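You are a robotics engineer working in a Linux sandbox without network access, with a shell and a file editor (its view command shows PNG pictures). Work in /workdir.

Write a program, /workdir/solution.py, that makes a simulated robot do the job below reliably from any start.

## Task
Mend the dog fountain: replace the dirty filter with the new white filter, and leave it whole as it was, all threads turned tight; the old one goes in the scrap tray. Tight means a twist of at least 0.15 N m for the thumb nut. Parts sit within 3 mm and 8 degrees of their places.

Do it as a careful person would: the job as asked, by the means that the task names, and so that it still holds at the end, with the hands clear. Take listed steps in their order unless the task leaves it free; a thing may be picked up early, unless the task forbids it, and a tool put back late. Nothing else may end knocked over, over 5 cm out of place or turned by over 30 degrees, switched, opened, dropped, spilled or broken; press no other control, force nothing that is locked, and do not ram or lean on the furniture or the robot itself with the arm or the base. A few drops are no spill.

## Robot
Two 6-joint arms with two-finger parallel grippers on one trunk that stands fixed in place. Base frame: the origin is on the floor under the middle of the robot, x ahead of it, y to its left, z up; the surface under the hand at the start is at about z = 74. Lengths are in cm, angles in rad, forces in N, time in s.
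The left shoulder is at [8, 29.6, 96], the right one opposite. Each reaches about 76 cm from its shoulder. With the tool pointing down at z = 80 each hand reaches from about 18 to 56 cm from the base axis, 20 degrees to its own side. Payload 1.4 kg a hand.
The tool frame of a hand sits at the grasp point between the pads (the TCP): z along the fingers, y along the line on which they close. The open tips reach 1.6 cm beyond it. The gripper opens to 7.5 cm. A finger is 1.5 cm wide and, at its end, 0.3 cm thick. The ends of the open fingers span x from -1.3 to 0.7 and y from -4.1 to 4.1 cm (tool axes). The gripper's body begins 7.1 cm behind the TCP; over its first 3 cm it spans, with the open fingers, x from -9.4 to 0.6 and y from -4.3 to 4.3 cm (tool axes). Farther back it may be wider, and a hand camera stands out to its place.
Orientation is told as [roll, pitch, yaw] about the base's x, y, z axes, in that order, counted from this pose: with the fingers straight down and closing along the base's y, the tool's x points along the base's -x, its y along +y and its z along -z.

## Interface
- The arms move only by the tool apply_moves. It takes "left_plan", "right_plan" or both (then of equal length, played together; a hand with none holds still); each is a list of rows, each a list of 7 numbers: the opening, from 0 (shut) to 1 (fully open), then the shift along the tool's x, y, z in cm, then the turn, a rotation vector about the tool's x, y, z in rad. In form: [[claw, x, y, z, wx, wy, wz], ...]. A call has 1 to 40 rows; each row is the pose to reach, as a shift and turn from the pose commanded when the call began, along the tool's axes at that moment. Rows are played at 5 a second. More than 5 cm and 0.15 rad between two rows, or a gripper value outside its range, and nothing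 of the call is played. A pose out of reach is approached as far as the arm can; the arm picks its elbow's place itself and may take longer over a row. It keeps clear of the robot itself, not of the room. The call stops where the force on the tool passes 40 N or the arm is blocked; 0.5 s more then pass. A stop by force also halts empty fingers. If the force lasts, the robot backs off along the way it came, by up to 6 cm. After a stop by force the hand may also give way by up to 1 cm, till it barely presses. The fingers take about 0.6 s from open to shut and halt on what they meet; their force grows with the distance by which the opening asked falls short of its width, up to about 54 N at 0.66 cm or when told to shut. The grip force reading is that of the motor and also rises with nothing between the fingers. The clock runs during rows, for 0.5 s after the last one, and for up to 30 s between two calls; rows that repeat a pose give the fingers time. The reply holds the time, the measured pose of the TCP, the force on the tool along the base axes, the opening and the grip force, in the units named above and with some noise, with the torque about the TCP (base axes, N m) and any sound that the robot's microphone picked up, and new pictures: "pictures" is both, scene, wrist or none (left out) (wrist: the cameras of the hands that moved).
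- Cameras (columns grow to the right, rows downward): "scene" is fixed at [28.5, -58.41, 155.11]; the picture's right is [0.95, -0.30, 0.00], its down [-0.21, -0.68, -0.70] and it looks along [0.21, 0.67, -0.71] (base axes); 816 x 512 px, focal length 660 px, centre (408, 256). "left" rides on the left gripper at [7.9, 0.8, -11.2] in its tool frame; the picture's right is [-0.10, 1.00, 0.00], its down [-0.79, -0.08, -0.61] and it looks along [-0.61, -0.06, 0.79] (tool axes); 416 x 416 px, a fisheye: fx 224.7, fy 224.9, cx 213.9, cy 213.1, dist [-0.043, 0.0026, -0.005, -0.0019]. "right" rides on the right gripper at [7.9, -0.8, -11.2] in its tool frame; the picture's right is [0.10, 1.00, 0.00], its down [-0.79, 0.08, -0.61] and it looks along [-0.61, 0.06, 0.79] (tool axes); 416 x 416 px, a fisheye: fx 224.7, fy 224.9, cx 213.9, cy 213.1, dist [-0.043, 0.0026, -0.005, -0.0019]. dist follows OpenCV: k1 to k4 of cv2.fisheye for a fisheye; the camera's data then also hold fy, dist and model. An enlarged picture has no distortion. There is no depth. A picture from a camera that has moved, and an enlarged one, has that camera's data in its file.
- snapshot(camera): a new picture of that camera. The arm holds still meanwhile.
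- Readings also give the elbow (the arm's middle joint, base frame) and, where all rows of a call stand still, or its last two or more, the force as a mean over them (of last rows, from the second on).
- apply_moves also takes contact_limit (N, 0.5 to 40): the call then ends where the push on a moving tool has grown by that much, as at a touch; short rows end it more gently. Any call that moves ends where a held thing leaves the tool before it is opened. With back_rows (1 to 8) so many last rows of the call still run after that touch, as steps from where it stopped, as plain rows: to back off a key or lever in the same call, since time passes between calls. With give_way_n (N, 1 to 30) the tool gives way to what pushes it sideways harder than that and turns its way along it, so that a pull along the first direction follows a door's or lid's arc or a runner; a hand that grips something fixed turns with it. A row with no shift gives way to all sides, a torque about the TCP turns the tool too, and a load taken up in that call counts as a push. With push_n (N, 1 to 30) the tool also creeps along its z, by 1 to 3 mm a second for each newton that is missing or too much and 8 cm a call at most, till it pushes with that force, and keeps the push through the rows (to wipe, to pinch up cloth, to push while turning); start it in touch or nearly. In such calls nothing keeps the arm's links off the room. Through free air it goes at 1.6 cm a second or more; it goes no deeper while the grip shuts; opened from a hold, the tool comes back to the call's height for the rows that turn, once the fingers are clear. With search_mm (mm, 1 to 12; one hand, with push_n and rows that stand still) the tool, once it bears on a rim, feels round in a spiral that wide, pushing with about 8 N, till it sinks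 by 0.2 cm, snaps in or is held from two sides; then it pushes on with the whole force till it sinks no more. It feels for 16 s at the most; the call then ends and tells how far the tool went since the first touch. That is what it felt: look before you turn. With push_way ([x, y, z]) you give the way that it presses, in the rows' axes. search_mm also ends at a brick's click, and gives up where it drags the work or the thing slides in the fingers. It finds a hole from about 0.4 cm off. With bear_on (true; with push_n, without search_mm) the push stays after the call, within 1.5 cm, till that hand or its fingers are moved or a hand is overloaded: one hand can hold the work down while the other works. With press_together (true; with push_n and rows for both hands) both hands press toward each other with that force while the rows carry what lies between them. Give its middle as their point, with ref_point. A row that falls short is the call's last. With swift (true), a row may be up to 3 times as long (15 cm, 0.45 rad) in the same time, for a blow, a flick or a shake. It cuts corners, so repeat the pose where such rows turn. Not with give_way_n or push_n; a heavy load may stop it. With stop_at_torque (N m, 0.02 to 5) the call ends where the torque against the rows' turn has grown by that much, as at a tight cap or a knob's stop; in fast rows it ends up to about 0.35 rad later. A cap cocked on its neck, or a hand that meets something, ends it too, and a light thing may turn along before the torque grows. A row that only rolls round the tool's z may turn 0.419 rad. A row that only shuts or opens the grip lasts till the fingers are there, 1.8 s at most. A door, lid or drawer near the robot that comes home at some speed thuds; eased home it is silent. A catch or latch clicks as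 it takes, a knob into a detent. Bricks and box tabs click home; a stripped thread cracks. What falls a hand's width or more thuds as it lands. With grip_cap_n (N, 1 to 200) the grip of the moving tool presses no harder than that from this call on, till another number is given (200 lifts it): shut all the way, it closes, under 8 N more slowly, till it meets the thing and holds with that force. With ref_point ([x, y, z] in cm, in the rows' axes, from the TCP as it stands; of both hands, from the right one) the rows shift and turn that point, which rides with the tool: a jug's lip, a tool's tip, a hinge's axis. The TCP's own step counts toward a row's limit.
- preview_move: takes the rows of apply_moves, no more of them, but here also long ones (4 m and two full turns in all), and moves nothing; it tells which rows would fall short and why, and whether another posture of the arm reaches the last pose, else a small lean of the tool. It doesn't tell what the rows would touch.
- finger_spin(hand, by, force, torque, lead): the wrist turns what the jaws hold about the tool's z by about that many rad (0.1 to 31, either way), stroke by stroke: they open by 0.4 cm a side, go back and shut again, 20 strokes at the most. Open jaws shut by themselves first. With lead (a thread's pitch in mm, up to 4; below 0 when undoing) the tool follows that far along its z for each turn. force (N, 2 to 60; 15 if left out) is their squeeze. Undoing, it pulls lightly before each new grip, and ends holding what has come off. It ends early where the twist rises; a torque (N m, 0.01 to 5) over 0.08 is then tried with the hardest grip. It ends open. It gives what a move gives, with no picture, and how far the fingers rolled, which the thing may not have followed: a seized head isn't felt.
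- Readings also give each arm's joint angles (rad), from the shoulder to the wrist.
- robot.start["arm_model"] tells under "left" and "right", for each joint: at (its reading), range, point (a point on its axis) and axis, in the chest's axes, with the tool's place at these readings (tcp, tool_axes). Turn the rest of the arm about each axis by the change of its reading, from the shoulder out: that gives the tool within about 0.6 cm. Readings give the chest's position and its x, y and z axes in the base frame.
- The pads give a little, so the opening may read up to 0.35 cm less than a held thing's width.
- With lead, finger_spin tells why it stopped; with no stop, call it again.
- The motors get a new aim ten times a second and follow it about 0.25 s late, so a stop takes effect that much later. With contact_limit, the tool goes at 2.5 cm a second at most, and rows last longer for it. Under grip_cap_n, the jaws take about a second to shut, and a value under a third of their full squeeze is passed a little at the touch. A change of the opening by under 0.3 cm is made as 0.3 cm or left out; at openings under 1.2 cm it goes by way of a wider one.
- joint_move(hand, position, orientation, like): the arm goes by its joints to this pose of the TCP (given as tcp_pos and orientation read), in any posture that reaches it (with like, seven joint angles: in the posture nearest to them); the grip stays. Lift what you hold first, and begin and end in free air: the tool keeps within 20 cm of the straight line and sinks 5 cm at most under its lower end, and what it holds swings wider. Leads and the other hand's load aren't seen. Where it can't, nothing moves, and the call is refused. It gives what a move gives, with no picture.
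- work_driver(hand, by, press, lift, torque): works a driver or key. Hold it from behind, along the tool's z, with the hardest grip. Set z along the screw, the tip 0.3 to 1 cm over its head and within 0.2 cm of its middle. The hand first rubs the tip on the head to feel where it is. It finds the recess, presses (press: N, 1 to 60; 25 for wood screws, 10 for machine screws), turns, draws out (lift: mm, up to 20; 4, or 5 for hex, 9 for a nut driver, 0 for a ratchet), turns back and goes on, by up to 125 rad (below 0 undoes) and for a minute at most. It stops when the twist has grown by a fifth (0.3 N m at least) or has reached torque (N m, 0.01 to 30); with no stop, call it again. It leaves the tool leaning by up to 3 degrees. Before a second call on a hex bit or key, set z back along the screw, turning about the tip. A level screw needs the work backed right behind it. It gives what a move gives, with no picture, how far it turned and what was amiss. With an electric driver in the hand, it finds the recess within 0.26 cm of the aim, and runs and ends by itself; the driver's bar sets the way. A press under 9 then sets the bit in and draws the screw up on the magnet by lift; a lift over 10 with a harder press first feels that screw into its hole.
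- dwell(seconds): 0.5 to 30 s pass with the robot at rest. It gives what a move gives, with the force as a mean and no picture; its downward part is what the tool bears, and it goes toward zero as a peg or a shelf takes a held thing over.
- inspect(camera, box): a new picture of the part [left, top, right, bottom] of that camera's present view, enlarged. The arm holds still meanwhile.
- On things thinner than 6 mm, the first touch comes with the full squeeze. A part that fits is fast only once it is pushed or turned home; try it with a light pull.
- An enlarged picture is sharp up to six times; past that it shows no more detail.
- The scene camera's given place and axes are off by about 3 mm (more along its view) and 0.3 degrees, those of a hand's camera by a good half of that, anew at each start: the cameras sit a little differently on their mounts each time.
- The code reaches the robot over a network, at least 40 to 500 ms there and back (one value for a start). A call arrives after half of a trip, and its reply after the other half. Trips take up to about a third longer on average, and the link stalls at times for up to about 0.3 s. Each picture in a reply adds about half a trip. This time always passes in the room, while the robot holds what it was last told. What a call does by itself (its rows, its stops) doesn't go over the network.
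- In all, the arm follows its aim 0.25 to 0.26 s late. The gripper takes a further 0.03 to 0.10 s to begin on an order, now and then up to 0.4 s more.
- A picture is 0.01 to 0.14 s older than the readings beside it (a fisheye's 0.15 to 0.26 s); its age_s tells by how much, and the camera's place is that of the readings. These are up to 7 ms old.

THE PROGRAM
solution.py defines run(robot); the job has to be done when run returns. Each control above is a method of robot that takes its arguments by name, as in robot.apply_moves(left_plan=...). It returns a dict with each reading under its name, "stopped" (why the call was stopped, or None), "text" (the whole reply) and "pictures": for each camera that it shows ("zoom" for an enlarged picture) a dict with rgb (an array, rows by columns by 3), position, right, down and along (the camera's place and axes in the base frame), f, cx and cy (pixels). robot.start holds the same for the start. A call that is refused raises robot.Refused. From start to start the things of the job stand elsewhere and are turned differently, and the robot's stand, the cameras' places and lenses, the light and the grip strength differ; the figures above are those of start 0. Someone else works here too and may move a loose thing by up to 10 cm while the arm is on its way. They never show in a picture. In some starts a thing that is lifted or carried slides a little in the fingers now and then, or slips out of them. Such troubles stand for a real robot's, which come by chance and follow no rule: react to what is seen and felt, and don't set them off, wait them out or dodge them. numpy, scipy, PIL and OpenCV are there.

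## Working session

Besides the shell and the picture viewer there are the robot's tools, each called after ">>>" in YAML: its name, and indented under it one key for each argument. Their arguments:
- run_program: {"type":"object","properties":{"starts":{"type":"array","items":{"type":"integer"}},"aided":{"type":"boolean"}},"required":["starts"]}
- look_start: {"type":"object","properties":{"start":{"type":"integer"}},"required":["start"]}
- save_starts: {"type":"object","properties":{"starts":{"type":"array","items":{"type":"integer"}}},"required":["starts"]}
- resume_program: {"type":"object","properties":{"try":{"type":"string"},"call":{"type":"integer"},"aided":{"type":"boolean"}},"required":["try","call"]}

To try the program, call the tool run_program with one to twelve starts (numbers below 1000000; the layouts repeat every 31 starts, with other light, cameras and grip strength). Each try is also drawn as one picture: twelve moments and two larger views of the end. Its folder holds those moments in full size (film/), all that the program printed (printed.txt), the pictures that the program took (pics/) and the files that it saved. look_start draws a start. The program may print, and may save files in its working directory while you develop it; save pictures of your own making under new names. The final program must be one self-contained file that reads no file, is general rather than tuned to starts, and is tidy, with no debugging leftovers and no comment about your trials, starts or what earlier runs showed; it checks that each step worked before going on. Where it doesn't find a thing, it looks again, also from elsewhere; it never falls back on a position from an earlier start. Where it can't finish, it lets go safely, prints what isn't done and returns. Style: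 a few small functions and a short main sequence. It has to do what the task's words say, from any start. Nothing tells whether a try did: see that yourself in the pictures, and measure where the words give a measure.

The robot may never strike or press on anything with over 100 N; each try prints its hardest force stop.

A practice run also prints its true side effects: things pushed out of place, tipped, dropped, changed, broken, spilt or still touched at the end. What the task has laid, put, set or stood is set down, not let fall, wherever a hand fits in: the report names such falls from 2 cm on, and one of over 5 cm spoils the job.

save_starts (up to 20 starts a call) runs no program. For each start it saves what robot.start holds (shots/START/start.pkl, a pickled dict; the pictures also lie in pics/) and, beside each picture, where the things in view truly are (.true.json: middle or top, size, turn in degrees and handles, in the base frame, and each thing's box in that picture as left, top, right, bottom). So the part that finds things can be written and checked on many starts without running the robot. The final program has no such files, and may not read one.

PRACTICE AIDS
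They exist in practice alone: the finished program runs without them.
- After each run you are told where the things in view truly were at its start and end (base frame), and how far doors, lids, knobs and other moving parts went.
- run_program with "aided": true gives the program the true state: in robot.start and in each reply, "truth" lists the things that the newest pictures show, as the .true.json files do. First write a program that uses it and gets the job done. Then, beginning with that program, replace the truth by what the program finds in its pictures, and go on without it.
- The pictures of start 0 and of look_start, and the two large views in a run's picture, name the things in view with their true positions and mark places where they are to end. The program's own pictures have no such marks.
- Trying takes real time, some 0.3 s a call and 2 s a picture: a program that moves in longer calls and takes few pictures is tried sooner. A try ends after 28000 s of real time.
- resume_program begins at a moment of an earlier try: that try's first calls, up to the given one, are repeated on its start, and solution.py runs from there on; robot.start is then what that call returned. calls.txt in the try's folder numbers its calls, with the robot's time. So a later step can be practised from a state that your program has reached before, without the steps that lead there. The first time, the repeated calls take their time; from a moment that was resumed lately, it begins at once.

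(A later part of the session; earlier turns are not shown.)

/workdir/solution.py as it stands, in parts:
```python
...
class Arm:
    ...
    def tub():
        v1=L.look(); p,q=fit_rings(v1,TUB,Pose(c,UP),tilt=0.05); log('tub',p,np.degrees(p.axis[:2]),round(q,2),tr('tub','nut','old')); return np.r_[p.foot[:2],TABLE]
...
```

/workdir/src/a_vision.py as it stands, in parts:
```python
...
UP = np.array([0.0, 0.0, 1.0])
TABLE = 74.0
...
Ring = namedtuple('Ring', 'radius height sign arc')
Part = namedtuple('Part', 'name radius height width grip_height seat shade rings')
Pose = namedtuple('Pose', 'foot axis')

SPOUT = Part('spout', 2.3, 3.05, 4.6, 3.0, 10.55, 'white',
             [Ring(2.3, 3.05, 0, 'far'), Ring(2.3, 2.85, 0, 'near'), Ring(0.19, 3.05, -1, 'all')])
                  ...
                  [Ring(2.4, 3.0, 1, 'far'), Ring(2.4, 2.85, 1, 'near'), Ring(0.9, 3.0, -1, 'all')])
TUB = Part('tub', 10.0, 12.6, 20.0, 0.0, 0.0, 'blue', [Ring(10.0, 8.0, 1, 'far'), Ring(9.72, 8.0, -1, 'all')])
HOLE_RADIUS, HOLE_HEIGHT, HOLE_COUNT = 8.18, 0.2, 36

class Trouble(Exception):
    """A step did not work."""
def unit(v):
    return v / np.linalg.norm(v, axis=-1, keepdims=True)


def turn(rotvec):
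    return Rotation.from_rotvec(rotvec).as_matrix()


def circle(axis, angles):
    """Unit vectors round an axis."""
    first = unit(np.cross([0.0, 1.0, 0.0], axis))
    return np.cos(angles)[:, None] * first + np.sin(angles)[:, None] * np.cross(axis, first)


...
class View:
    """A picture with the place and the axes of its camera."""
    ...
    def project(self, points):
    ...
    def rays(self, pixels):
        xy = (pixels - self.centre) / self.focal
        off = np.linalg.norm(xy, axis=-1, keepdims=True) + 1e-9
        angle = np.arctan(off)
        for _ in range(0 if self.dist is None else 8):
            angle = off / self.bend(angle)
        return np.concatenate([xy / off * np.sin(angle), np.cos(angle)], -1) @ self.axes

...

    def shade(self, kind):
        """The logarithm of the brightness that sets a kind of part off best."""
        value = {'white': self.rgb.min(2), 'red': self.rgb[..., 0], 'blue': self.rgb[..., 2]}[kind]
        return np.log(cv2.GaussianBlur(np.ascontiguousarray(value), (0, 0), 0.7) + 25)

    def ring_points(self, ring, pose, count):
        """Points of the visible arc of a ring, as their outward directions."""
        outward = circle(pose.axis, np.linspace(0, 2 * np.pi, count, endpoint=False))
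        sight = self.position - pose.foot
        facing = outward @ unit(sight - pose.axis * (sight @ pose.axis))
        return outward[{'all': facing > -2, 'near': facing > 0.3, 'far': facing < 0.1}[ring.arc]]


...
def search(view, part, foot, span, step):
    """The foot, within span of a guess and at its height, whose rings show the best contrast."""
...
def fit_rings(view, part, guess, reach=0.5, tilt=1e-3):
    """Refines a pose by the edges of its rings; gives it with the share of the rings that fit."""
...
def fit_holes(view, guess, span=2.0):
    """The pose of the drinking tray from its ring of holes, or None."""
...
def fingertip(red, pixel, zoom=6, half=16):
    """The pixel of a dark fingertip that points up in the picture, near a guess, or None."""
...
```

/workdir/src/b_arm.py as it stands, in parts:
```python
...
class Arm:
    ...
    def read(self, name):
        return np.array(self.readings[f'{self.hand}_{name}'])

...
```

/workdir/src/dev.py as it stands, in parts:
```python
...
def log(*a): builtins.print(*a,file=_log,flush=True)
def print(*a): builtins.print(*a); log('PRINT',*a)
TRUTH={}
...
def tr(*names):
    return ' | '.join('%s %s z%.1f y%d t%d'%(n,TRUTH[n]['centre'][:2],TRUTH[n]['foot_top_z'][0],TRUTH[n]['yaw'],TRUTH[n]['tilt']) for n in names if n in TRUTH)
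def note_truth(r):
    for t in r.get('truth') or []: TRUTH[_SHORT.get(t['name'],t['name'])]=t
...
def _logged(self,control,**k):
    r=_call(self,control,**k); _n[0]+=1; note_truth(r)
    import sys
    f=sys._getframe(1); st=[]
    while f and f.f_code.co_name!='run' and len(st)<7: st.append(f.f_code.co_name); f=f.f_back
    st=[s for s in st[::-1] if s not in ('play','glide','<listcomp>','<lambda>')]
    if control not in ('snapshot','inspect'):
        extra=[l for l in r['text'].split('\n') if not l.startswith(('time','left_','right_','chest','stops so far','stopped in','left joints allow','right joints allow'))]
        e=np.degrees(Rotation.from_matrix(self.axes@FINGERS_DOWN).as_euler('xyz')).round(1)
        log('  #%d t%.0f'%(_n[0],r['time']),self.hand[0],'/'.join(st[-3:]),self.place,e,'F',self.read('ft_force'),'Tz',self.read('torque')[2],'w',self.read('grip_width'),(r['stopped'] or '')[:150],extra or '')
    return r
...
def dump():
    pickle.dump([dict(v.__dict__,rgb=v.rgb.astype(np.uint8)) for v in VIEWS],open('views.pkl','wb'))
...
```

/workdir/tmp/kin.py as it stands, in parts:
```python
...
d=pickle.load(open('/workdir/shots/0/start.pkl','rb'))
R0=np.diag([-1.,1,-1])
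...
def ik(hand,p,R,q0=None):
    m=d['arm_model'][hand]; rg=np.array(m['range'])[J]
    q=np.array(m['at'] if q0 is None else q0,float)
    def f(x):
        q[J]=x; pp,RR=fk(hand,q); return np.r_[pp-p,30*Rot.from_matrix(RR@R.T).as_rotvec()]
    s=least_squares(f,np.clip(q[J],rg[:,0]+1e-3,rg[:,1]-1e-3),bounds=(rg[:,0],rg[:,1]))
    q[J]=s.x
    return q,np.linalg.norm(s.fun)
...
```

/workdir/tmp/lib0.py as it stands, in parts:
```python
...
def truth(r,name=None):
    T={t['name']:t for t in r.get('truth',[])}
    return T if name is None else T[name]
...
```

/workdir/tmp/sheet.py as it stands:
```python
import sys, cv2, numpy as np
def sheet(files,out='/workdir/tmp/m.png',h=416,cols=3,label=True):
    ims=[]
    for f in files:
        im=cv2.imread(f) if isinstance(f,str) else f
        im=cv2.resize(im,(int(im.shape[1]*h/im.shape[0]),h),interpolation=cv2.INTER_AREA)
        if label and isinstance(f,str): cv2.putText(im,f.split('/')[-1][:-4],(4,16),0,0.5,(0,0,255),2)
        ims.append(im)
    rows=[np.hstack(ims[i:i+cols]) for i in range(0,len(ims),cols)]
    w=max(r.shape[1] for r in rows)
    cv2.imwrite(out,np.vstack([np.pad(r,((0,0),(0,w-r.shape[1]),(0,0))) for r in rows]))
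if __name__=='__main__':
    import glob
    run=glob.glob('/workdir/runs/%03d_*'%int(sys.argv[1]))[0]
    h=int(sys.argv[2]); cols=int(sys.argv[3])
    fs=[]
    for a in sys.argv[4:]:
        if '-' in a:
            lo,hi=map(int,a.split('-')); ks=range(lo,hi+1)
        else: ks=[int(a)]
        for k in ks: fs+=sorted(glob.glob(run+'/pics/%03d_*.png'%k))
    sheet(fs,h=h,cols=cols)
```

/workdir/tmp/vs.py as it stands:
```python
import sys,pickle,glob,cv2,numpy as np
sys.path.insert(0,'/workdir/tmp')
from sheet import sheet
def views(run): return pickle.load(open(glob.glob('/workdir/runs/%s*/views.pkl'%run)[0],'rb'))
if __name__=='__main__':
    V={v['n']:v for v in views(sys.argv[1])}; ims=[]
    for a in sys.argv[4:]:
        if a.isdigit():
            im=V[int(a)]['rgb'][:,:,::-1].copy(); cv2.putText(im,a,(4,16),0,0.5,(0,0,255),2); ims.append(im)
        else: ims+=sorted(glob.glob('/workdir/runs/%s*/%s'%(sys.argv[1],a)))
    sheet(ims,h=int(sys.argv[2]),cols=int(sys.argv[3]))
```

```bash
cd /workdir && cat > tmp/k2.py <<'EOF'
from kin import *
print(np.array(d['arm_model']['left']['range']))
for z in (77,83,85,87,89,92,95):
    out=[]
    for tilt in (-5,0,5,20,25,30,45):
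        R=Rot.from_euler('xyz',[0,-tilt,0],degrees=True).as_matrix()@R0
        rs=[r for r in np.arange(14,70,1.0) if ik('left',np.array([6+r,30,z]),R)[1]<0.05]
        out.append('%d:%s'%(tilt,(int(min(rs)),int(max(rs))) if rs else None))
    print(z,out)
EOF
cd tmp && python3 k2.py; cd ..; python3 tmp/vs.py 017 390 4 110 111 114 115 130 131 133 26
```

```text
[[-2.58309  3.01942]
 [-1.53589  2.05949]
 [ 0.       0.     ]
 [ 0.03491  3.05433]
 [-1.53589  1.53589]
 [ 0.03491  3.10669]
 [-2.05949  2.05949]]
77 ['-5:(14, 47)', '0:(14, 49)', '5:(14, 51)', '20:(14, 57)', '25:(16, 59)', '30:(18, 61)', '45:(25, 67)']
83 ['-5:(14, 45)', '0:(14, 48)', '5:(14, 50)', '20:(14, 56)', '25:(14, 58)', '30:(14, 60)', '45:(21, 67)']
85 ['-5:(14, 45)', '0:(14, 47)', '5:(14, 49)', '20:(14, 56)', '25:(14, 58)', '30:(14, 60)', '45:(14, 66)']
87 ['-5:(14, 44)', '0:(14, 46)', '5:(14, 49)', '20:(14, 55)', '25:(14, 57)', '30:(14, 59)', '45:(14, 66)']
89 ['-5:(14, 43)', '0:(14, 45)', '5:(14, 48)', '20:(14, 54)', '25:(14, 57)', '30:(14, 59)', '45:(14, 65)']
92 ['-5:(14, 41)', '0:(14, 44)', '5:(14, 46)', '20:(14, 53)', '25:(14, 55)', '30:(14, 58)', '45:(14, 65)']
95 ['-5:(14, 38)', '0:(14, 41)', '5:(14, 44)', '20:(14, 52)', '25:(14, 54)', '30:(14, 56)', '45:(14, 63)']
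```

View /workdir/tmp/m.png

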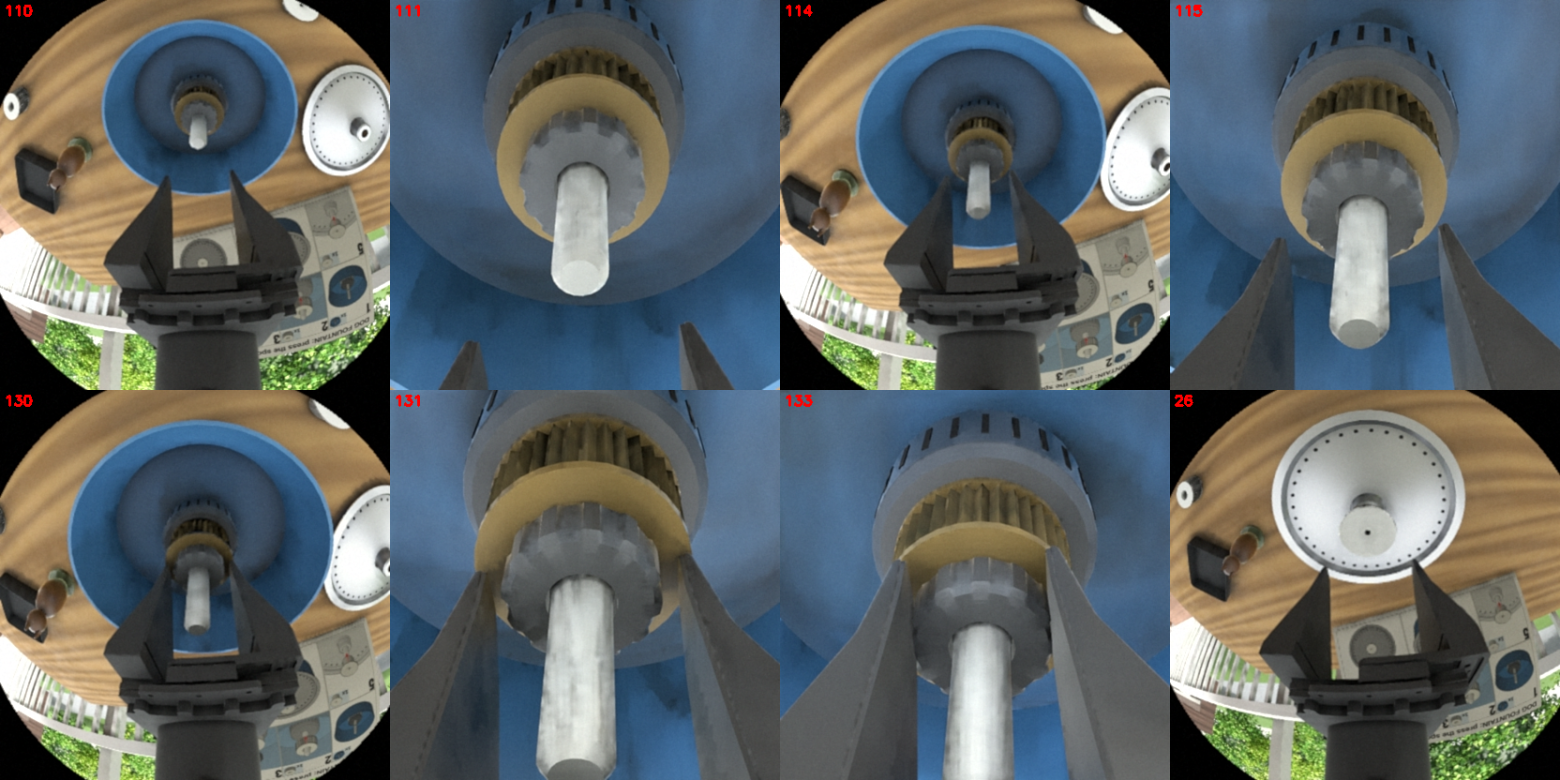

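```bash
cd /workdir && cat > tmp/lv.py <<'EOF'
import sys,pickle,glob,numpy as np,cv2
sys.path.insert(0,'/workdir/tmp'); sys.path.insert(0,'/workdir/src')
from sheet import sheet
from a_vision import *
np.set_printoptions(precision=2,suppress=True,linewidth=200)
def load(run):
    out={}
    for v in pickle.load(open(glob.glob('/workdir/runs/%s*/views.pkl'%run)[0],'rb')):
        w=View.__new__(View); w.__dict__.update(v); w.rgb=w.rgb.astype(np.float32); out[w.n]=w
    return out
def draw(view,items,k=1):
    im=cv2.resize(view.rgb.astype(np.uint8)[:,:,::-1],None,fx=k,fy=k,interpolation=cv2.INTER_CUBIC).copy()
    for part,pose in items:
        for ring in part.rings:
            o=view.ring_points(ring,pose,60 if ring.radius>0.5 else 8)
            for u in view.project(pose.foot+ring.height*pose.axis+ring.radius*o): cv2.circle(im,(int((k*u[0]+(k-1)/2)*16),int((k*u[1]+(k-1)/2)*16)),16,(0,0,255),-1,cv2.LINE_AA,4)
    cv2.putText(im,str(getattr(view,'n','')),(4,16),0,0.5,(0,0,255),2)
    return im
def tz(v,n): t=v.truth[n]; return np.array([*t['centre'][:2],t['foot_top_z'][0]])
EOF
cat > tmp/b1.py <<'EOF'
from lv import *
V=load('017'); ims=[]
for n in (107,110,114,130):
    v=V[n]; f,s=search(v,TUB,np.array([49.7,19.7,74]),4,0.25); p,q=fit_rings(v,TUB,Pose(f,UP),tilt=0.05); p,q=fit_rings(v,TUB,p,tilt=0.05)
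    print(n,f,s,p,np.degrees(p.axis[:2]),q,v.hand[0:2],np.degrees(Rotation.from_matrix(v.hand[2]@np.diag([-1,1,-1])).as_euler('xyz'))); ims.append(draw(v,[(TUB,p)]))
sheet(ims,h=416,cols=4)
EOF
cd tmp && python3 b1.py; grep -n "#25 \|#109 \|#112 " ../runs/017_start0/log.txt; python3 - <<'EOF'
import json,glob
fs=sorted(glob.glob('/workdir/runs/017_start0/pics/*left.json'))
for f in fs[:12]: print(f[-14:],{k:v for k,v in json.load(open(f)).items() if k in('age_s','position')})
EOF
```

```text
107 [53.2  21.95 74.  ] 0.12596937 Pose(foot=array([53.07, 21.7 , 73.98]), axis=array([ 0.01, -0.  ,  1.  ])) [ 0.48 -0.1 ] 0.2608695652173913 ('left', array([49.29, 19.84, 90.74])) [ -0.25 -27.1  -13.83]
110 [47.2  20.45 74.  ] 0.19301432 Pose(foot=array([48.12, 20.17, 73.19]), axis=array([ 0.03, -0.02,  1.  ])) [ 1.91 -1.04] 0.7391304347826086 ('left', array([50.16, 19.48, 89.26])) [ -0.29  -3.9  -13.43]
114 [49.7  19.95 74.  ] 0.3256734 Pose(foot=array([49.7 , 19.87, 74.1 ]), axis=array([-0.01, -0.01,  1.  ])) [-0.43 -0.63] 0.7282608695652174 ('left', array([50.17, 19.58, 83.71])) [ -0.29  -2.7  -13.3 ]
130 [49.95 19.95 74.  ] 0.2695657 Pose(foot=array([49.73, 19.92, 74.22]), axis=array([-0.01, -0.01,  1.  ])) [-0.57 -0.69] 0.6847826086956522 ('left', array([49.71, 19.86, 82.29])) [ -0.17  -2.41 -13.13]
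24:  #25 t30 l go/move [49.6  19.77 90.25] [  0.3  -3.  -13. ] F [ 7.9 -1.5  1.1] Tz 0.02 w 6.18  ['left hand out of reach, approached as far as the arm can: row 6 (row 6: joint 4 at its end (1 is at the shoulder); short by 0.3 cm and 0.052 rad)']
105:  #109 t136 l go/move [50.16 19.48 89.26] [ -0.3  -3.9 -13.4] F [-2.1  1.2  1.6] Tz -0.03 w 4.33  
107:  #112 t138 l go/move [50.13 19.56 83.89] [ -0.3  -2.7 -13.3] F [-1.1  0.6  1.1] Tz -0.04 w 4.33  
/000_left.json {'position': [23.05, 25.56, 111.66], 'age_s': 0.208}
/002_left.json {'position': [36.55, 23.34, 104.81], 'age_s': 0.184}
/005_left.json {'position': [44.62, 21.39, 100.32], 'age_s': 0.203}
/006_left.json {'position': [44.62, 21.39, 100.32], 'age_s': 0.183}
/010_left.json {'position': [45.52, 21.41, 97.89], 'age_s': 0.199}
/025_left.json {'position': [38.02, 23.15, 94.58], 'age_s': 0.184}
/028_left.json {'position': [37.53, 23.34, 98.24], 'age_s': 0.191}
/030_left.json {'position': [42.12, 22.34, 101.73], 'age_s': 0.187}
/052_left.json {'position': [38.19, 23.21, 98.33], 'age_s': 0.21}
/072_left.json {'position': [37.85, 23.46, 98.2], 'age_s': 0.211}
/090_left.json {'position': [28.16, 34.37, 86.87], 'age_s': 0.195}
/095_left.json {'position': [37.86, 23.33, 97.04], 'age_s': 0.183}
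```

```bash
cd /workdir && python3 - <<'EOF'
s=open('src/a_vision.py').read()
a=s.index("    def shade(self"); b=s.index("    def ring_points")
s=s[:a]+'''    def shade(self, kind):
        """The brightness or colour, on a logarithmic scale, that sets a kind of part off best."""
        red, green, blue = np.moveaxis(np.log(cv2.GaussianBlur(self.rgb, (0, 0), 0.7) + 25), 2, 0)
        return {'white': np.minimum(red, blue), 'red': red, 'blue': blue - red}[kind]

'''+s[b:]
s=s.replace("[Ring(10.0, 8.0, 1, 'far'), Ring(9.72, 8.0, -1, 'all')]","[Ring(10.0, 7.8, 1, 'all')]")
open('src/a_vision.py','w').write(s)
EOF
cat > tmp/b1.py <<'EOF'
from lv import *
ims=[]
TIP=Part('tip',0,0,0,0,0,'white',[Ring(0.42,12.6,0,'all'),Ring(0.6,12.42,0,'far'),Ring(2.4,6.6,0,'all')])
for run,pairs in (('016',((96,97),(117,118),(120,0),(142,0),(260,0))),('017',((107,0),(110,111),(114,115),(130,131))),('012',((85,86),(96,97)))):
  V=load(run)
  for n,z in pairs:
    v=V[n]; g=tz(v,'tub')+[0.5,0,0]; f,s=search(v,TUB,g,4,0.3); p,q=fit_rings(v,TUB,Pose(f,UP),tilt=0.05)
    print(run,n,f-g,round(s,2),p.foot,np.degrees(p.axis[:2]),round(q,2))
    if z: ims+=[draw(v,[(TUB,p)]),draw(V[z],[(TIP,p)])]
sheet(ims[:12],h=390,cols=4)
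EOF
cd tmp && python3 b1.py
```

```text
016 96 [-0.1 -0.1  0. ] 1.0 [57.01 18.01 73.91] [ 0.18 -0.14] 1.0
016 117 [-0.1 -0.1  0. ] 0.74 [56.95 17.94 73.99] [ 0.4  -0.28] 0.78
016 120 [-0.4 -0.1  0. ] 0.76 [56.55 18.   73.92] [ 1.03 -0.49] 0.88
016 142 [-0.4 -0.1  0. ] 0.74 [55.97 17.85 73.93] [ 1.08 -0.51] 0.84
016 260 [-0.4 -0.1  0. ] 0.75 [52.59 12.12 73.94] [ 1.   -0.32] 0.78
017 107 [-0.1 -0.1  0. ] 1.0 [49.68 19.66 73.96] [ 0.32 -0.18] 1.0
017 110 [-1.6  0.5  0. ] 0.79 [47.94 20.24 73.59] [ 2.9  -1.36] 0.97
017 114 [0.2 0.2 0. ] 0.84 [49.6  19.92 74.4 ] [ 0.11 -0.94] 0.85
017 130 [0.2 0.2 0. ] 0.81 [49.62 19.94 74.48] [-0.05 -0.71] 0.82
012 85 [-0.1 -0.1  0. ] 1.0 [56.88 18.72 74.05] [ 0.38 -0.29] 1.0
012 96 [-0.1  0.2  0. ] 0.6 [56.98 18.79 73.72] [ 0.39 -0.13] 0.82
```

View /workdir/tmp/m.png

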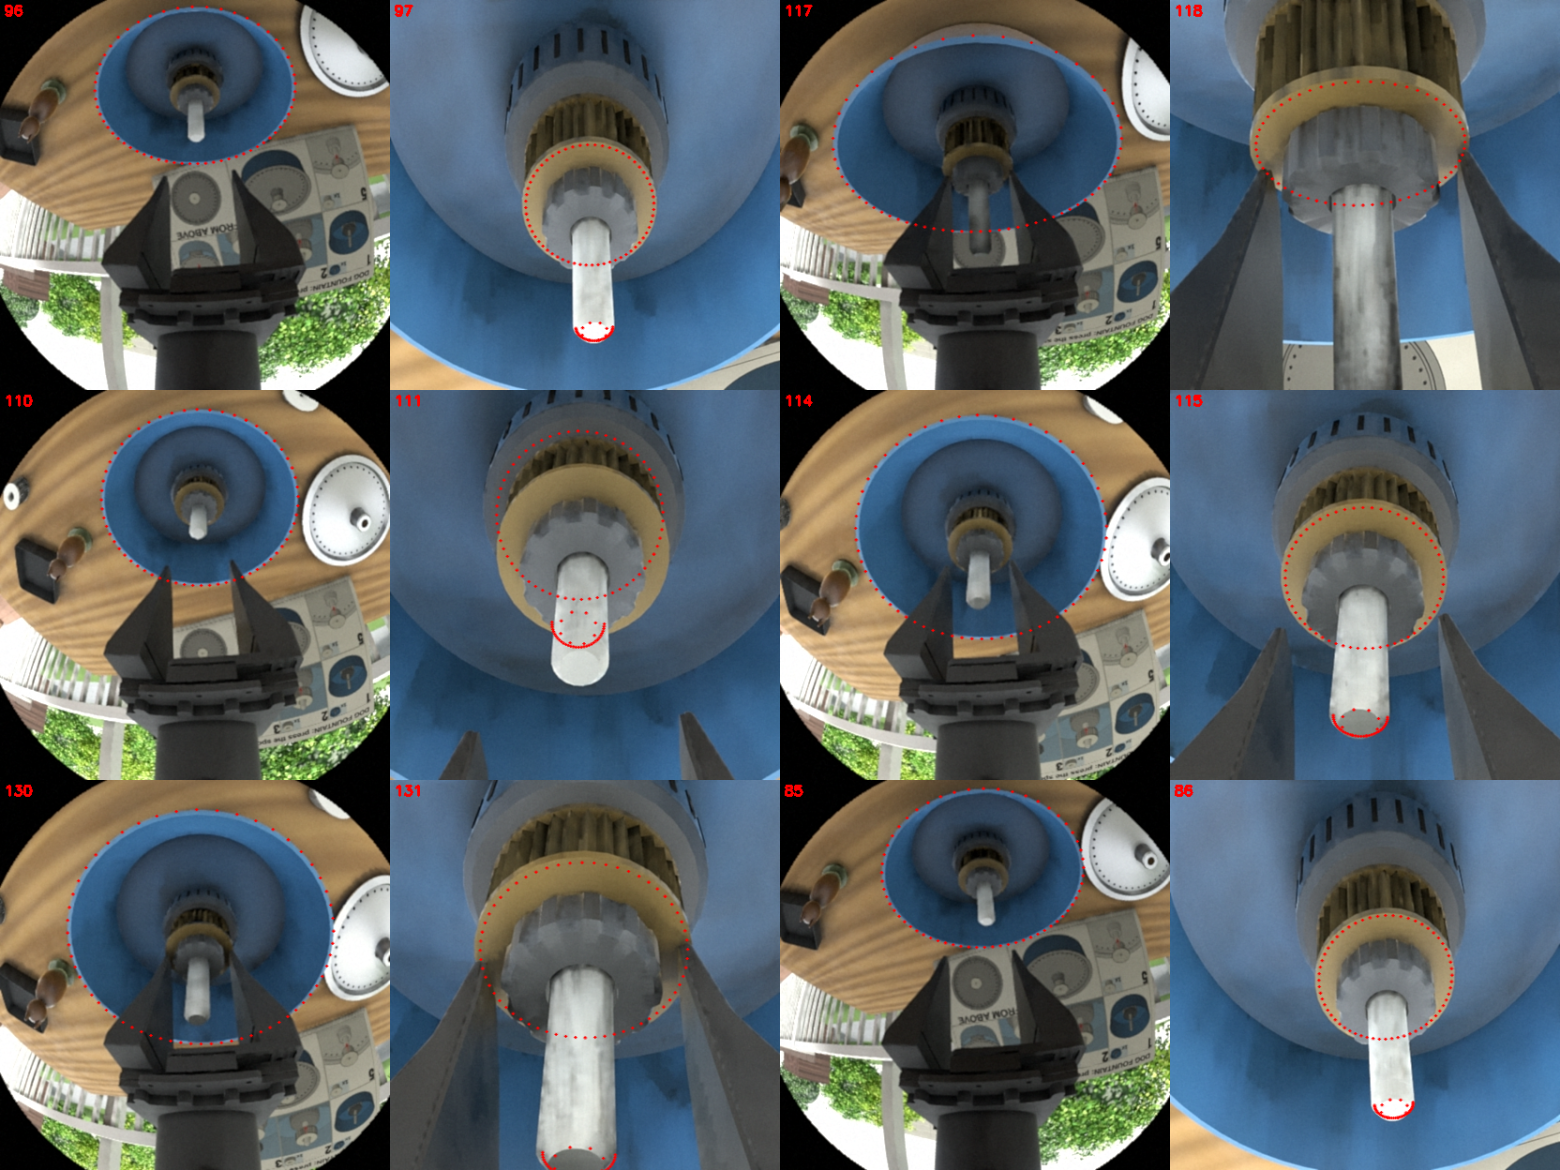

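```bash
cd /workdir && python3 - <<'EOF'
s=open('src/a_vision.py').read()
a=s.index("SPOUT = Part("); b=s.index("HOLE_RADIUS,")
s=s[:a]+'''SPOUT = Part('spout', 2.3, 3.05, 4.4, 3.0, 10.55, 'white',
             [Ring(2.3, 3.05, 0, 'far'), Ring(2.3, 2.85, 0, 'near'), Ring(0.19, 3.05, -1, 'all')])
TRAY = Part('drinking tray', 10.4, 3.5, 3.1, 3.15, 7.0, 'white', [Ring(10.4, 1.15, 1, 'all')])
NUT = Part('thumb nut', 1.75, 1.35, 3.3, 1.5, 6.6, 'blue',
           [Ring(1.68, 1.3, 1, 'far'), Ring(1.68, 0.0, 1, 'near')])
OLD_FILTER = Part('dirty filter', 2.4, 3.0, 4.6, 2.3, 3.6, 'red',
                  [Ring(2.4, 2.85, 1, 'near'), Ring(0.9, 3.0, -1, 'all')])
NEW_FILTER = Part('white filter', 2.4, 3.0, 4.6, 2.3, 3.6, 'white',
                  [Ring(2.4, 3.0, 1, 'far'), Ring(2.4, 2.85, 1, 'near'), Ring(0.9, 3.0, -1, 'all')])
TUB = Part('tub', 10.0, 12.6, 20.0, 0.0, 0.0, 'blue', [Ring(10.0, 7.8, 1, 'all')])
'''+s[b:]
open('src/a_vision.py','w').write(s)
EOF
cat > src/b_arm.py <<'EOF'


FINGERS_DOWN = np.diag([-1.0, 1.0, -1.0])
PINCH = np.array([0.0, 0.0, 0.9])
TIP_MARKS = np.array([[0.55, -3.85, 1.55], [0.55, 3.85, 1.55]])
FULL_OPENING = 7.5
LEAN = np.radians(25)
CARRY = TABLE + 17.5


class Arm:
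    """One arm, whose readings are corrected by what its camera has seen.

    Its place is the point between the fingertips where a part is pinched.
    """

    def __init__(self, robot, hand, readings):
        self.robot, self.hand, self.readings = robot, hand, readings
        self.base = np.array(robot.start['arm_model'][hand]['point'][0][:2])
        self.claw, self.skew, self.rise = 1.0, np.zeros(3), 0.0
        self.sent = self.read('tcp_pos'), self.read_axes
        self.picture = robot.start['pictures'][hand]
        self.mount = (np.array(self.picture['position']) - self.read('tcp_pos')) @ self.read_axes
        self.camera_axes = View(self.picture).axes @ self.read_axes

    def read(self, name):
        return np.array(self.readings[f'{self.hand}_{name}'])

    def call(self, control, **arguments):
        reply = getattr(self.robot, control)(**arguments)
        self.readings.update(reply)
        return reply

    def bearing(self, point):
        return np.arctan2(point[1] - self.base[1], point[0] - self.base[0])

    def distance(self, point):
        return np.linalg.norm(point[..., :2] - self.base, axis=-1)

    def outward(self, point):
        return unit((point - np.r_[self.base, 0.0]) * [1, 1, 0])

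    def reach(self, lean):
        """How far from its base the hand gets at the carrying height."""
        return 43.3 + 27 * (lean + self.skew[1])

    def lean_for(self, point, least=LEAN):
        return least + max(0.0, (self.distance(point) - self.reach(least)) / 27)

    def facing(self, point, lean=LEAN, swing=0.0):
        """Tool axes that lean outward, from the arm's base toward a point."""
        return Rotation.from_euler('xyz', [0, -lean, self.bearing(point) + swing]).as_matrix() @ FINGERS_DOWN

    def correction(self, point):
        """The turn from the hand's read axes to its true ones; it is fixed in the arm's plane."""
        return turn(turn(self.bearing(point) * UP) @ self.skew)

    def true_pose(self, tcp, axes):
        axes = self.correction(tcp) @ axes
        return tcp + self.rise * UP + axes @ PINCH, axes

    @property
    def read_axes(self):
        return Rotation.from_euler('xyz', self.read('orientation')).as_matrix() @ FINGERS_DOWN

    @property
    def place(self):
        return self.true_pose(self.read('tcp_pos'), self.read_axes)[0]

    @property
    def axes(self):
        return self.true_pose(self.read('tcp_pos'), self.read_axes)[1]

    @property
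    def aim(self):
        """The place and the axes last asked for; friction keeps the hand a little off them."""
        return self.true_pose(*self.sent)

    @property
    def push(self):
        return self.read('ft_force')[2]

    def view_of(self, picture):
        axes = View(picture).axes @ self.correction(self.read('tcp_pos')).T
        return View(picture, self.place + self.axes @ (self.mount - PINCH), axes)

    def look(self, point=None, radius=4.0):
        """The hand camera's whole view, or the part of it about a point, enlarged."""
        self.call('dwell', seconds=0.5)
        if point is None:
            return self.view_of(self.call('snapshot', camera=self.hand)['pictures'][self.hand])
        whole = self.view_of(self.picture)
        whole.axes = self.camera_axes @ self.axes.T
        half = np.clip(radius * whole.focal[0] / np.linalg.norm(point - whole.position), 35, 130)
        middle = np.clip(whole.project(point), half, whole.rgb.shape[0] - half)
        box = [int(v) for v in np.r_[middle - half, middle + half]]
        return self.view_of(self.call('inspect', camera=self.hand, box=box)['pictures']['zoom'])

    def calibrate_mount(self, views):
        """Places the camera on the hand by where it sees the open fingertips."""
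        view = View(self.picture, self.mount, self.camera_axes)
        reds = [np.ascontiguousarray(v.rgb[..., 0]) for v in [view, *views]]
        tips = []
        for guess in view.project(TIP_MARKS):
            seen = [tip for tip in (fingertip(red, guess) for red in reds) if tip is not None]
            if not seen:
                return False
            tips.append(np.median(seen, axis=0))
        across = [np.eye(3) - np.outer(ray, ray) for ray in view.rays(np.array(tips))]
        self.mount = np.linalg.solve(sum(across), sum(a @ mark for a, mark in zip(across, TIP_MARKS)))
        return True

    def calibrate_lean(self, tub):
        """Takes up the errors of the readings, so that the tub, as seen, stands upright on the table."""
        fix = np.cross(tub.axis, UP)
        offset = tub.foot - self.place
        self.skew = self.skew + turn(-self.bearing(self.place) * UP) @ fix
        foot = self.place + turn(fix) @ offset
        self.rise += TABLE - foot[2]
        return np.r_[foot[:2], TABLE]

    def play(self, steps, **options):
        """Plays (claw, place, axes) steps."""
        (tcp, axes), rows = self.sent, []
        for claw, place, true_axes in steps:
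            target = place - true_axes @ PINCH - self.rise * UP
            target_axes = self.correction(target).T @ true_axes
            rotvec = Rotation.from_matrix(axes.T @ target_axes).as_rotvec()
            rows.append([float(v) for v in (claw, *(target - tcp) @ axes, *rotvec)])
        reply = self.call('apply_moves', **{f'{self.hand}_plan': rows}, **options)
        self.claw = claw
        self.sent = (self.read('tcp_pos'), self.read_axes) if reply['stopped'] else (target, target_axes)
        if 'passed its limit' in reply['text']:
            raise Trouble(f'the {self.hand} hand ran into something')
        return reply

    def glide(self, place, axes=None, pace=2.5):
        """One straight move that starts and ends gently."""
        start, first = self.aim
        rotvec = Rotation.from_matrix((first if axes is None else axes) @ first.T).as_rotvec()
        rows = 1.5 * max(np.linalg.norm(place - start) / pace, np.linalg.norm(rotvec) / 0.13)
        shares = np.linspace(0, 1, int(min(rows, 38)) + 2)[1:]
        shares = [*(shares ** 2 * (3 - 2 * shares)), 1.0]
        return self.play([(self.claw, start + s * (place - start), turn(s * rotvec) @ first) for s in shares])

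    def corrected(self, place):
        """The aim that brings the hand to a place near by, against the joints' friction."""
        return place + np.clip(self.aim[0] - place + 0.5 * (place - self.place), -0.7, 0.7)

    def move(self, place, axes=None, within=1.0):
        self.glide(place, axes)
        for _ in range(6):
            if np.linalg.norm(place - self.place) < within:
                break
            self.glide(self.corrected(place))

    def lift(self):
        if self.aim[0][2] < CARRY - 0.5:
            self.glide(np.r_[self.aim[0][:2], CARRY], pace=1.5)

    def travel(self, place, axes, within=1.0):
        """Goes to a place by way of the carrying height."""
        self.lift()
        if place[2] < CARRY - 1:
            self.glide(np.r_[place[:2], CARRY], axes)
        self.move(place, axes, within)

    def lower(self, place, force=7.0, step=0.3):
        """Sinks straight to a place; tells whether something bore against the hand on the way."""
        for _ in range(60):
            height = self.place[2]
            if height < place[2] + 0.08:
                return False
            self.glide(np.r_[self.corrected(place)[:2], self.aim[0][2] - min(step, height - place[2])])
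            if self.push > force:
                return True
        return True

    def set_claw(self, opening):
        return self.play([(min(1.0, opening / FULL_OPENING), *self.aim)] * 2)

    def roll(self, angle, step=0.4, **options):
        """Turns the hand about its own axis; a positive angle is clockwise from above."""
        place, axes = self.aim
        angles = np.linspace(0, angle, int(abs(angle) / step) + 2)[1:]
        return self.play([(self.claw, place, axes @ turn(a * UP)) for a in [*angles, angle]], **options)
EOF
cat > src/c_job.py <<'EOF'


def find(view, part, guess, span, tilt=1e-3):
    """The pose of a part that stands within span of a guess, or None."""
    if part is TRAY:
        return fit_holes(view, Pose(search(view, part, guess, span, 0.5)[0] if span > 2 else guess, UP))
    foot, _ = search(view, part, guess, span, max(0.1, span / 30))
    pose, quality = fit_rings(view, part, Pose(foot, UP), tilt=tilt)
    return pose if quality > 0.35 else None


def see_fountain(arm, guess, covered):
    """Where the tub stands, seen by its rim or by the tray that covers it."""
    for span in (2, 12):
        view = arm.look()
        pose = find(view, TRAY, guess + TRAY.seat * UP, span) if covered else find(view, TUB, guess, span, 0.05)
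        if pose:
            return arm.calibrate_lean(Pose(pose.foot - covered * TRAY.seat * pose.axis, pose.axis))
    raise Trouble('the fountain is not to be seen')


def see_part(arm, part, guess, span=1.5):
    view = arm.look() if part is TRAY else arm.look(guess + part.height / 2 * UP, part.radius + span + 0.5)
    return find(view, part, guess, span)


def holds(arm, part):
    return abs(arm.read('grip_width') - part.width) < 0.5


def grip(arm, part, foot, axes):
    """Takes a part from above and notes how it sits in the hand."""
    arm.set_claw(part.width + 1.6)
    arm.move(foot + (part.height + 1.6) * UP, axes, 0.25)
    if part is NUT:
        arm.lower(foot + 0.3 * UP, step=0.25)
        arm.move(np.r_[foot[:2], arm.place[2] + 0.3], within=0.15)
    else:
        arm.lower(foot + part.grip_height * UP, step=0.5)
    arm.set_claw(0)
    if not holds(arm, part):
        raise Trouble(f'the {part.name} was not caught')
    arm.held = Pose((foot - arm.place) @ arm.axes, UP @ arm.axes)


def held_pose(arm):
    return Pose(arm.place + arm.axes @ arm.held.foot, arm.axes @ arm.held.axis)


def pick(arm, part, guess, lean=LEAN):
    """Picks a part up from the table."""
    arm.set_claw(part.width + 1.6)
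    axes = arm.facing(guess, lean)
    arm.travel(guess + 12 * UP, axes)
    pose = find(arm.look(), part, guess, 3)
    if pose:
        arm.move(pose.foot + (part.height + 3) * UP, axes, 0.5)
        pose = see_part(arm, part, pose.foot)
    if not pose:
        raise Trouble(f'the {part.name} is not to be seen')
    grip(arm, part, pose.foot, axes)
    arm.lift()


def touch_force(part):
    return 4.0 if part is TRAY else 6.5


def release(arm, part):
    arm.glide(arm.aim[0] + 0.2 * UP)
    arm.set_claw(part.width + 1.6)


def put(arm, part, foot, lean=LEAN):
    """Sets the held part down."""
    place = foot + (arm.place - held_pose(arm).foot)[2] * UP
    arm.travel(place + 1.3 * UP, arm.facing(foot, lean))
    if not holds(arm, part):
        raise Trouble(f'the {part.name} slipped from the hand')
    if not arm.lower(place - 1.5 * UP, touch_force(part)):
        raise Trouble(f'the {part.name} did not come down on anything')
    release(arm, part)
    arm.lift()


def take_off(bench, part):
    """Lifts a loose part off the riser."""
    arm = bench.left
    arm.set_claw(part.width + 1.6)
    arm.travel(np.r_[bench.tub[:2], CARRY], arm.facing(bench.tub))
    bench.tub = see_fountain(arm, bench.tub, part in (SPOUT, TRAY))
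    grip(arm, part, bench.tub + (part.seat + (0.8 if part is NUT else 0)) * UP, arm.facing(bench.tub))
    arm.glide(np.r_[arm.aim[0][:2], CARRY], pace=0.8)
    if not holds(arm, part):
        raise Trouble(f'the {part.name} slipped from the hand')


def put_on(bench, part):
    """Threads the held part over the riser and lowers it as far as it goes."""
    arm = bench.left
    axes = arm.facing(bench.tub)
    arm.travel(np.r_[bench.tub[:2], CARRY - 0.5], axes, 0.4)
    if part is not TRAY:
        bench.tub = see_fountain(arm, bench.tub, part is SPOUT)
    held = held_pose(arm)
    see_held(arm, part)
    offset = bench.tub + arm.place - held.foot
    arm.move(offset + (TUB.height + 0.7) * UP, axes, 0.15)
    if arm.lower(offset + (TUB.height - 1.0) * UP, touch_force(part), 0.25) and part is not SPOUT:
        raise Trouble(f'the {part.name} does not go over the riser')
    if part is not SPOUT:
        arm.glide(np.r_[arm.aim[0][:2], offset[2] + part.seat + 1.8], pace=0.6)
    arm.lower(offset + (part.seat - 1.0) * UP, 25 if part is SPOUT else touch_force(part), 0.25)
    log('SEAT', part.name, arm.place[2] - offset[2] - part.seat)


def see_held(arm, part):
    held = held_pose(arm)
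    view = arm.look() if part is TRAY else arm.look(held.foot + part.height / 2 * UP, part.radius + 1.5)
    view.held = held
    seen = fit_holes(view, held) if part is TRAY else fit_rings(view, part, held, tilt=0.1)
    log('HELD', part.name, held, seen)


def slide_fountain(bench, foot):
    """Slides the whole fountain over the table by its spout."""
    arm = bench.left
    arm.set_claw(SPOUT.width + 1.6)
    arm.travel(np.r_[bench.tub[:2], CARRY], arm.facing(bench.tub))
    bench.tub = see_fountain(arm, bench.tub, True)
    grip(arm, SPOUT, bench.tub + SPOUT.seat * UP, arm.facing(bench.tub))
    arm.glide(np.r_[foot[:2], arm.aim[0][2] + 0.15], pace=0.6)
    arm.set_claw(SPOUT.width + 1.6)
    arm.lift()
    bench.tub = see_fountain(arm, foot, True)


def rest(arm):
    place = np.r_[arm.base + [24, 0.15 * -arm.base[1]], CARRY + 7]
    arm.travel(place, arm.facing(place), 3)


def hold_tray_down(bench):
    """Presses the right hand's shut fingers on the drinking tray."""
    arm, inward = bench.right, -bench.right.outward(bench.tub)
    axes = arm.facing(bench.tub, arm.lean_for(bench.tub + 7 * inward, np.radians(50))) @ turn(np.pi / 2 * UP)
    arm.travel(bench.tub + 17 * inward + 18 * UP, axes)
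    views = [arm.look()]
    arm.move(bench.tub + 12 * inward + 15 * UP)
    arm.calibrate_mount([*views, arm.look()])
    spot = see_fountain(arm, bench.tub, True) + 5.5 * inward
    arm.set_claw(0)
    arm.move(spot + 10.5 * UP, axes, 0.4)
    if not arm.lower(spot + 7 * UP, 10, 0.5):
        raise Trouble('the right hand did not meet the tray')


def pull_spout(bench):
    arm = bench.left
    hold_tray_down(bench)
    bench.tub = see_fountain(arm, bench.tub, True)
    grip(arm, SPOUT, bench.tub + SPOUT.seat * UP, arm.facing(bench.tub))
    if not any('pop' in arm.glide(arm.aim[0] + 0.3 * UP)['text'] for _ in range(10)):
        raise Trouble('the spout does not come off')
    arm.lift()
    bench.right.glide(bench.right.place + 6 * UP - 4 * bench.right.outward(bench.tub))
    rest(bench.right)


def straddle_nut(bench):
    """Brings the open left hand upright round the nut."""
    arm = bench.left
    arm.set_claw(NUT.width + 1.1)
    arm.travel(bench.tub + 11.5 * UP, arm.facing(bench.tub))
    for _ in range(2):
        arm.move(bench.tub + 10.3 * UP, arm.facing(bench.tub, 0.0), 0.3)
        bench.tub = see_fountain(arm, bench.tub, False)
    arm.move(bench.tub + 10 * UP, arm.facing(bench.tub, 0.0), 0.15)
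    arm.lower(bench.tub + 6.6 * UP, step=0.25)
    log('TOUCH', arm.place)
    arm.move(np.r_[bench.tub[:2], arm.place[2] + 0.35], within=0.12)


def leave_nut(bench):
    arm = bench.left
    arm.move(bench.tub + 11 * UP)
    arm.move(bench.tub + 11.5 * UP, arm.facing(bench.tub))


STROKE = 2.8


def unscrew_nut(bench):
    arm = bench.left
    straddle_nut(bench)
    arm.roll(STROKE / 2)
    for stroke in range(25):
        arm.set_claw(0)
        arm.roll(-STROKE)
        free = False
        if stroke >= 6:
            start = arm.aim[0]
            free = all(arm.glide(start + k * 0.25 * UP) and arm.push > -5.5 for k in range(1, 6))
            arm.look(arm.place); log(tr('tub', 'nut', 'old'))
            arm.glide(start)
        arm.set_claw(NUT.width + 1.1)
        arm.roll(STROKE / (2 if free else 1))
        arm.look(arm.place); log(tr('tub', 'nut', 'old'))
        if free:
            return leave_nut(bench)
    raise Trouble('the thumb nut does not come off')


def tighten_nut(bench):
    arm = bench.left
    straddle_nut(bench)
    middle = arm.aim
    for stroke in range(20):
        arm.move(*middle) if arm.aim[1][:, 0] @ middle[1][:, 0] > 2 else None
        angle = Rotation.from_matrix(middle[1].T @ arm.aim[1]).as_rotvec()[2]
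        arm.roll(-STROKE / 2 - angle)
        arm.set_claw(0)
        reply = arm.roll(STROKE, 0.2, stop_at_torque=0.12)
        arm.look(arm.place); log(tr('tub', 'nut', 'old', 'new'))
        if reply['stopped']:
            break
        arm.set_claw(NUT.width + 1.1)
    arm.lower(arm.place - UP, 15)
    for k in range(12):
        arm.roll(0.04)
        arm.look(arm.place); log(tr('tub', 'nut', 'old', 'new'))
        if arm.read('torque')[2] > 0.5:
            break
    arm.glide(np.r_[arm.aim[0][:2], middle[0][2]])
    arm.set_claw(NUT.width + 1.1)
    arm.roll(-Rotation.from_matrix(middle[1].T @ arm.aim[1]).as_rotvec()[2])
    leave_nut(bench)
EOF
cat > src/t5.py <<'EOF'
class Bench: pass
def run(robot):
    try: go(robot)
    finally: dump()
def go(robot):
    note_truth(robot.start)
    rd=dict(robot.start); b=Bench(); L=b.left=Arm(robot,'left',rd); R=b.right=Arm(robot,'right',rd)
    c=tz('tub'); ax=L.facing(c); u=L.outward(c); new=tz('new'); scrap=np.array(TRUTH['scrap']['top'])
    L.move(c-8*u+23*UP,ax); views=[L.look()]
    L.move(c+18.5*UP,ax); L.calibrate_mount(views+[L.look()])
    home=b.tub=see_fountain(L,c,True)
    if L.distance(home)>L.reach(0)+2.5: slide_fountain(b,np.r_[L.base,TABLE]+(L.reach(0)+2)*u)
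    c=b.tub; v=np.array([-u[1],u[0],0]); park={SPOUT.name:c-14*u+11*v,TRAY.name:c+24*v+4*u,NUT.name:c-16*u-1*v,OLD_FILTER.name:c-11*u-14*v}
    pull_spout(b); put(L,SPOUT,park[SPOUT.name])
    take_off(b,TRAY); put(L,TRAY,park[TRAY.name])
    unscrew_nut(b); take_off(b,NUT); see_held(L,NUT); put(L,NUT,park[NUT.name])
    take_off(b,OLD_FILTER); see_held(L,OLD_FILTER); put(L,OLD_FILTER,park[OLD_FILTER.name]); rest(L)
    lean=R.lean_for(scrap); pick(R,OLD_FILTER,park[OLD_FILTER.name],lean); put(R,OLD_FILTER,scrap,lean); R.look(); rest(R)
    pick(L,NEW_FILTER,new); put_on(b,NEW_FILTER); release(L,NEW_FILTER)
    pick(L,NUT,park[NUT.name]); put_on(b,NUT); release(L,NUT); tighten_nut(b)
    L.lift(); b.tub=see_fountain(L,b.tub,False)
    pick(L,TRAY,park[TRAY.name]); put_on(b,TRAY); release(L,TRAY)
    pick(L,SPOUT,park[SPOUT.name]); put_on(b,SPOUT); release(L,SPOUT); L.lift()
    slide_fountain(b,home); rest(L)
EOF
python3 - <<'EOF'
s=open('/workdir/src/dev.py').read()
s=s.replace("('snapshot','inspect')","('snapshot','inspect','dwell')")
open('/workdir/src/dev.py','w').write(s)
EOF
cat > b.sh <<'EOF'
cd /workdir && cat src/a_vision.py src/b_arm.py src/c_job.py src/dev.py src/$1.py > solution.py && python3 -m py_compile solution.py
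EOF
sh b.sh t5
```

```text
(no output)
```

>>> run_program:
  starts: [0]
  aided: true

```text
start 0: the program crashed; ended at 443 s after 361 calls; force stops 0; side effects: none; picture: runs/018_start0/film.png
truly, at the start (base frame, cm): fountain tub middle [56.4, 17.9, 80.3], turned -123.0 degrees; white filter middle [33.4, -6.8, 75.5], turned 62.0 degrees; steel drinking tray middle [56.4, 17.9, 82.7], turned -123.0 degrees; fountain spout middle [56.4, 17.9, 86.1], turned -123.0 degrees; scrap top [48.8, -15.4, 74.4], turned -51.0 degrees; china owl middle [48.5, -1.0, 78.6], turned -79.0 degrees; scrap tray middle [48.8, -15.4, 75.5], turned -51.0 degrees; china duck middle [36.5, 56.9, 77.6], turned -86.0 degrees
truly, at the end (base frame, cm): fountain tub middle [49.4, 19.8, 80.3], turned 134.0 degrees; white filter middle [33.4, -6.8, 75.5], turned 62.0 degrees; steel drinking tray middle [58.6, 42.4, 75.7], turned -100.0 degrees; thumb nut middle [49.4, 19.8, 82.2], turned -66.0 degrees; fountain spout middle [37.8, 33.7, 75.5], turned -103.0 degrees; dirty filter middle [49.4, 19.7, 79.1], turned -22.0 degrees; scrap top [48.8, -15.4, 74.4], turned -51.0 degrees; china owl middle [48.5, -1.0, 78.6], turned -79.0 degrees; scrap tray middle [48.8, -15.4, 75.5], turned -51.0 degrees; fountain leaflet middle [83.5, 22.3, 87.3], turned -86.0 degrees; china duck middle [36.5, 56.9, 77.6], turned -86.0 degrees
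Traceback (most recent call last):
  File "solution.py", line 715, in run
    try: go(robot)
         ~~^^^^^^^
  File "solution.py", line 728, in go
    unscrew_nut(b); take_off(b,NUT); see_held(L,NUT); put(L,NUT,park[NUT.name])
    ~~~~~~~~~~~^^^
  File "solution.py", line 645, in unscrew_nut
    raise Trouble('the thumb nut does not come off')
<run_path>.Trouble: the thumb nut does not come off
```

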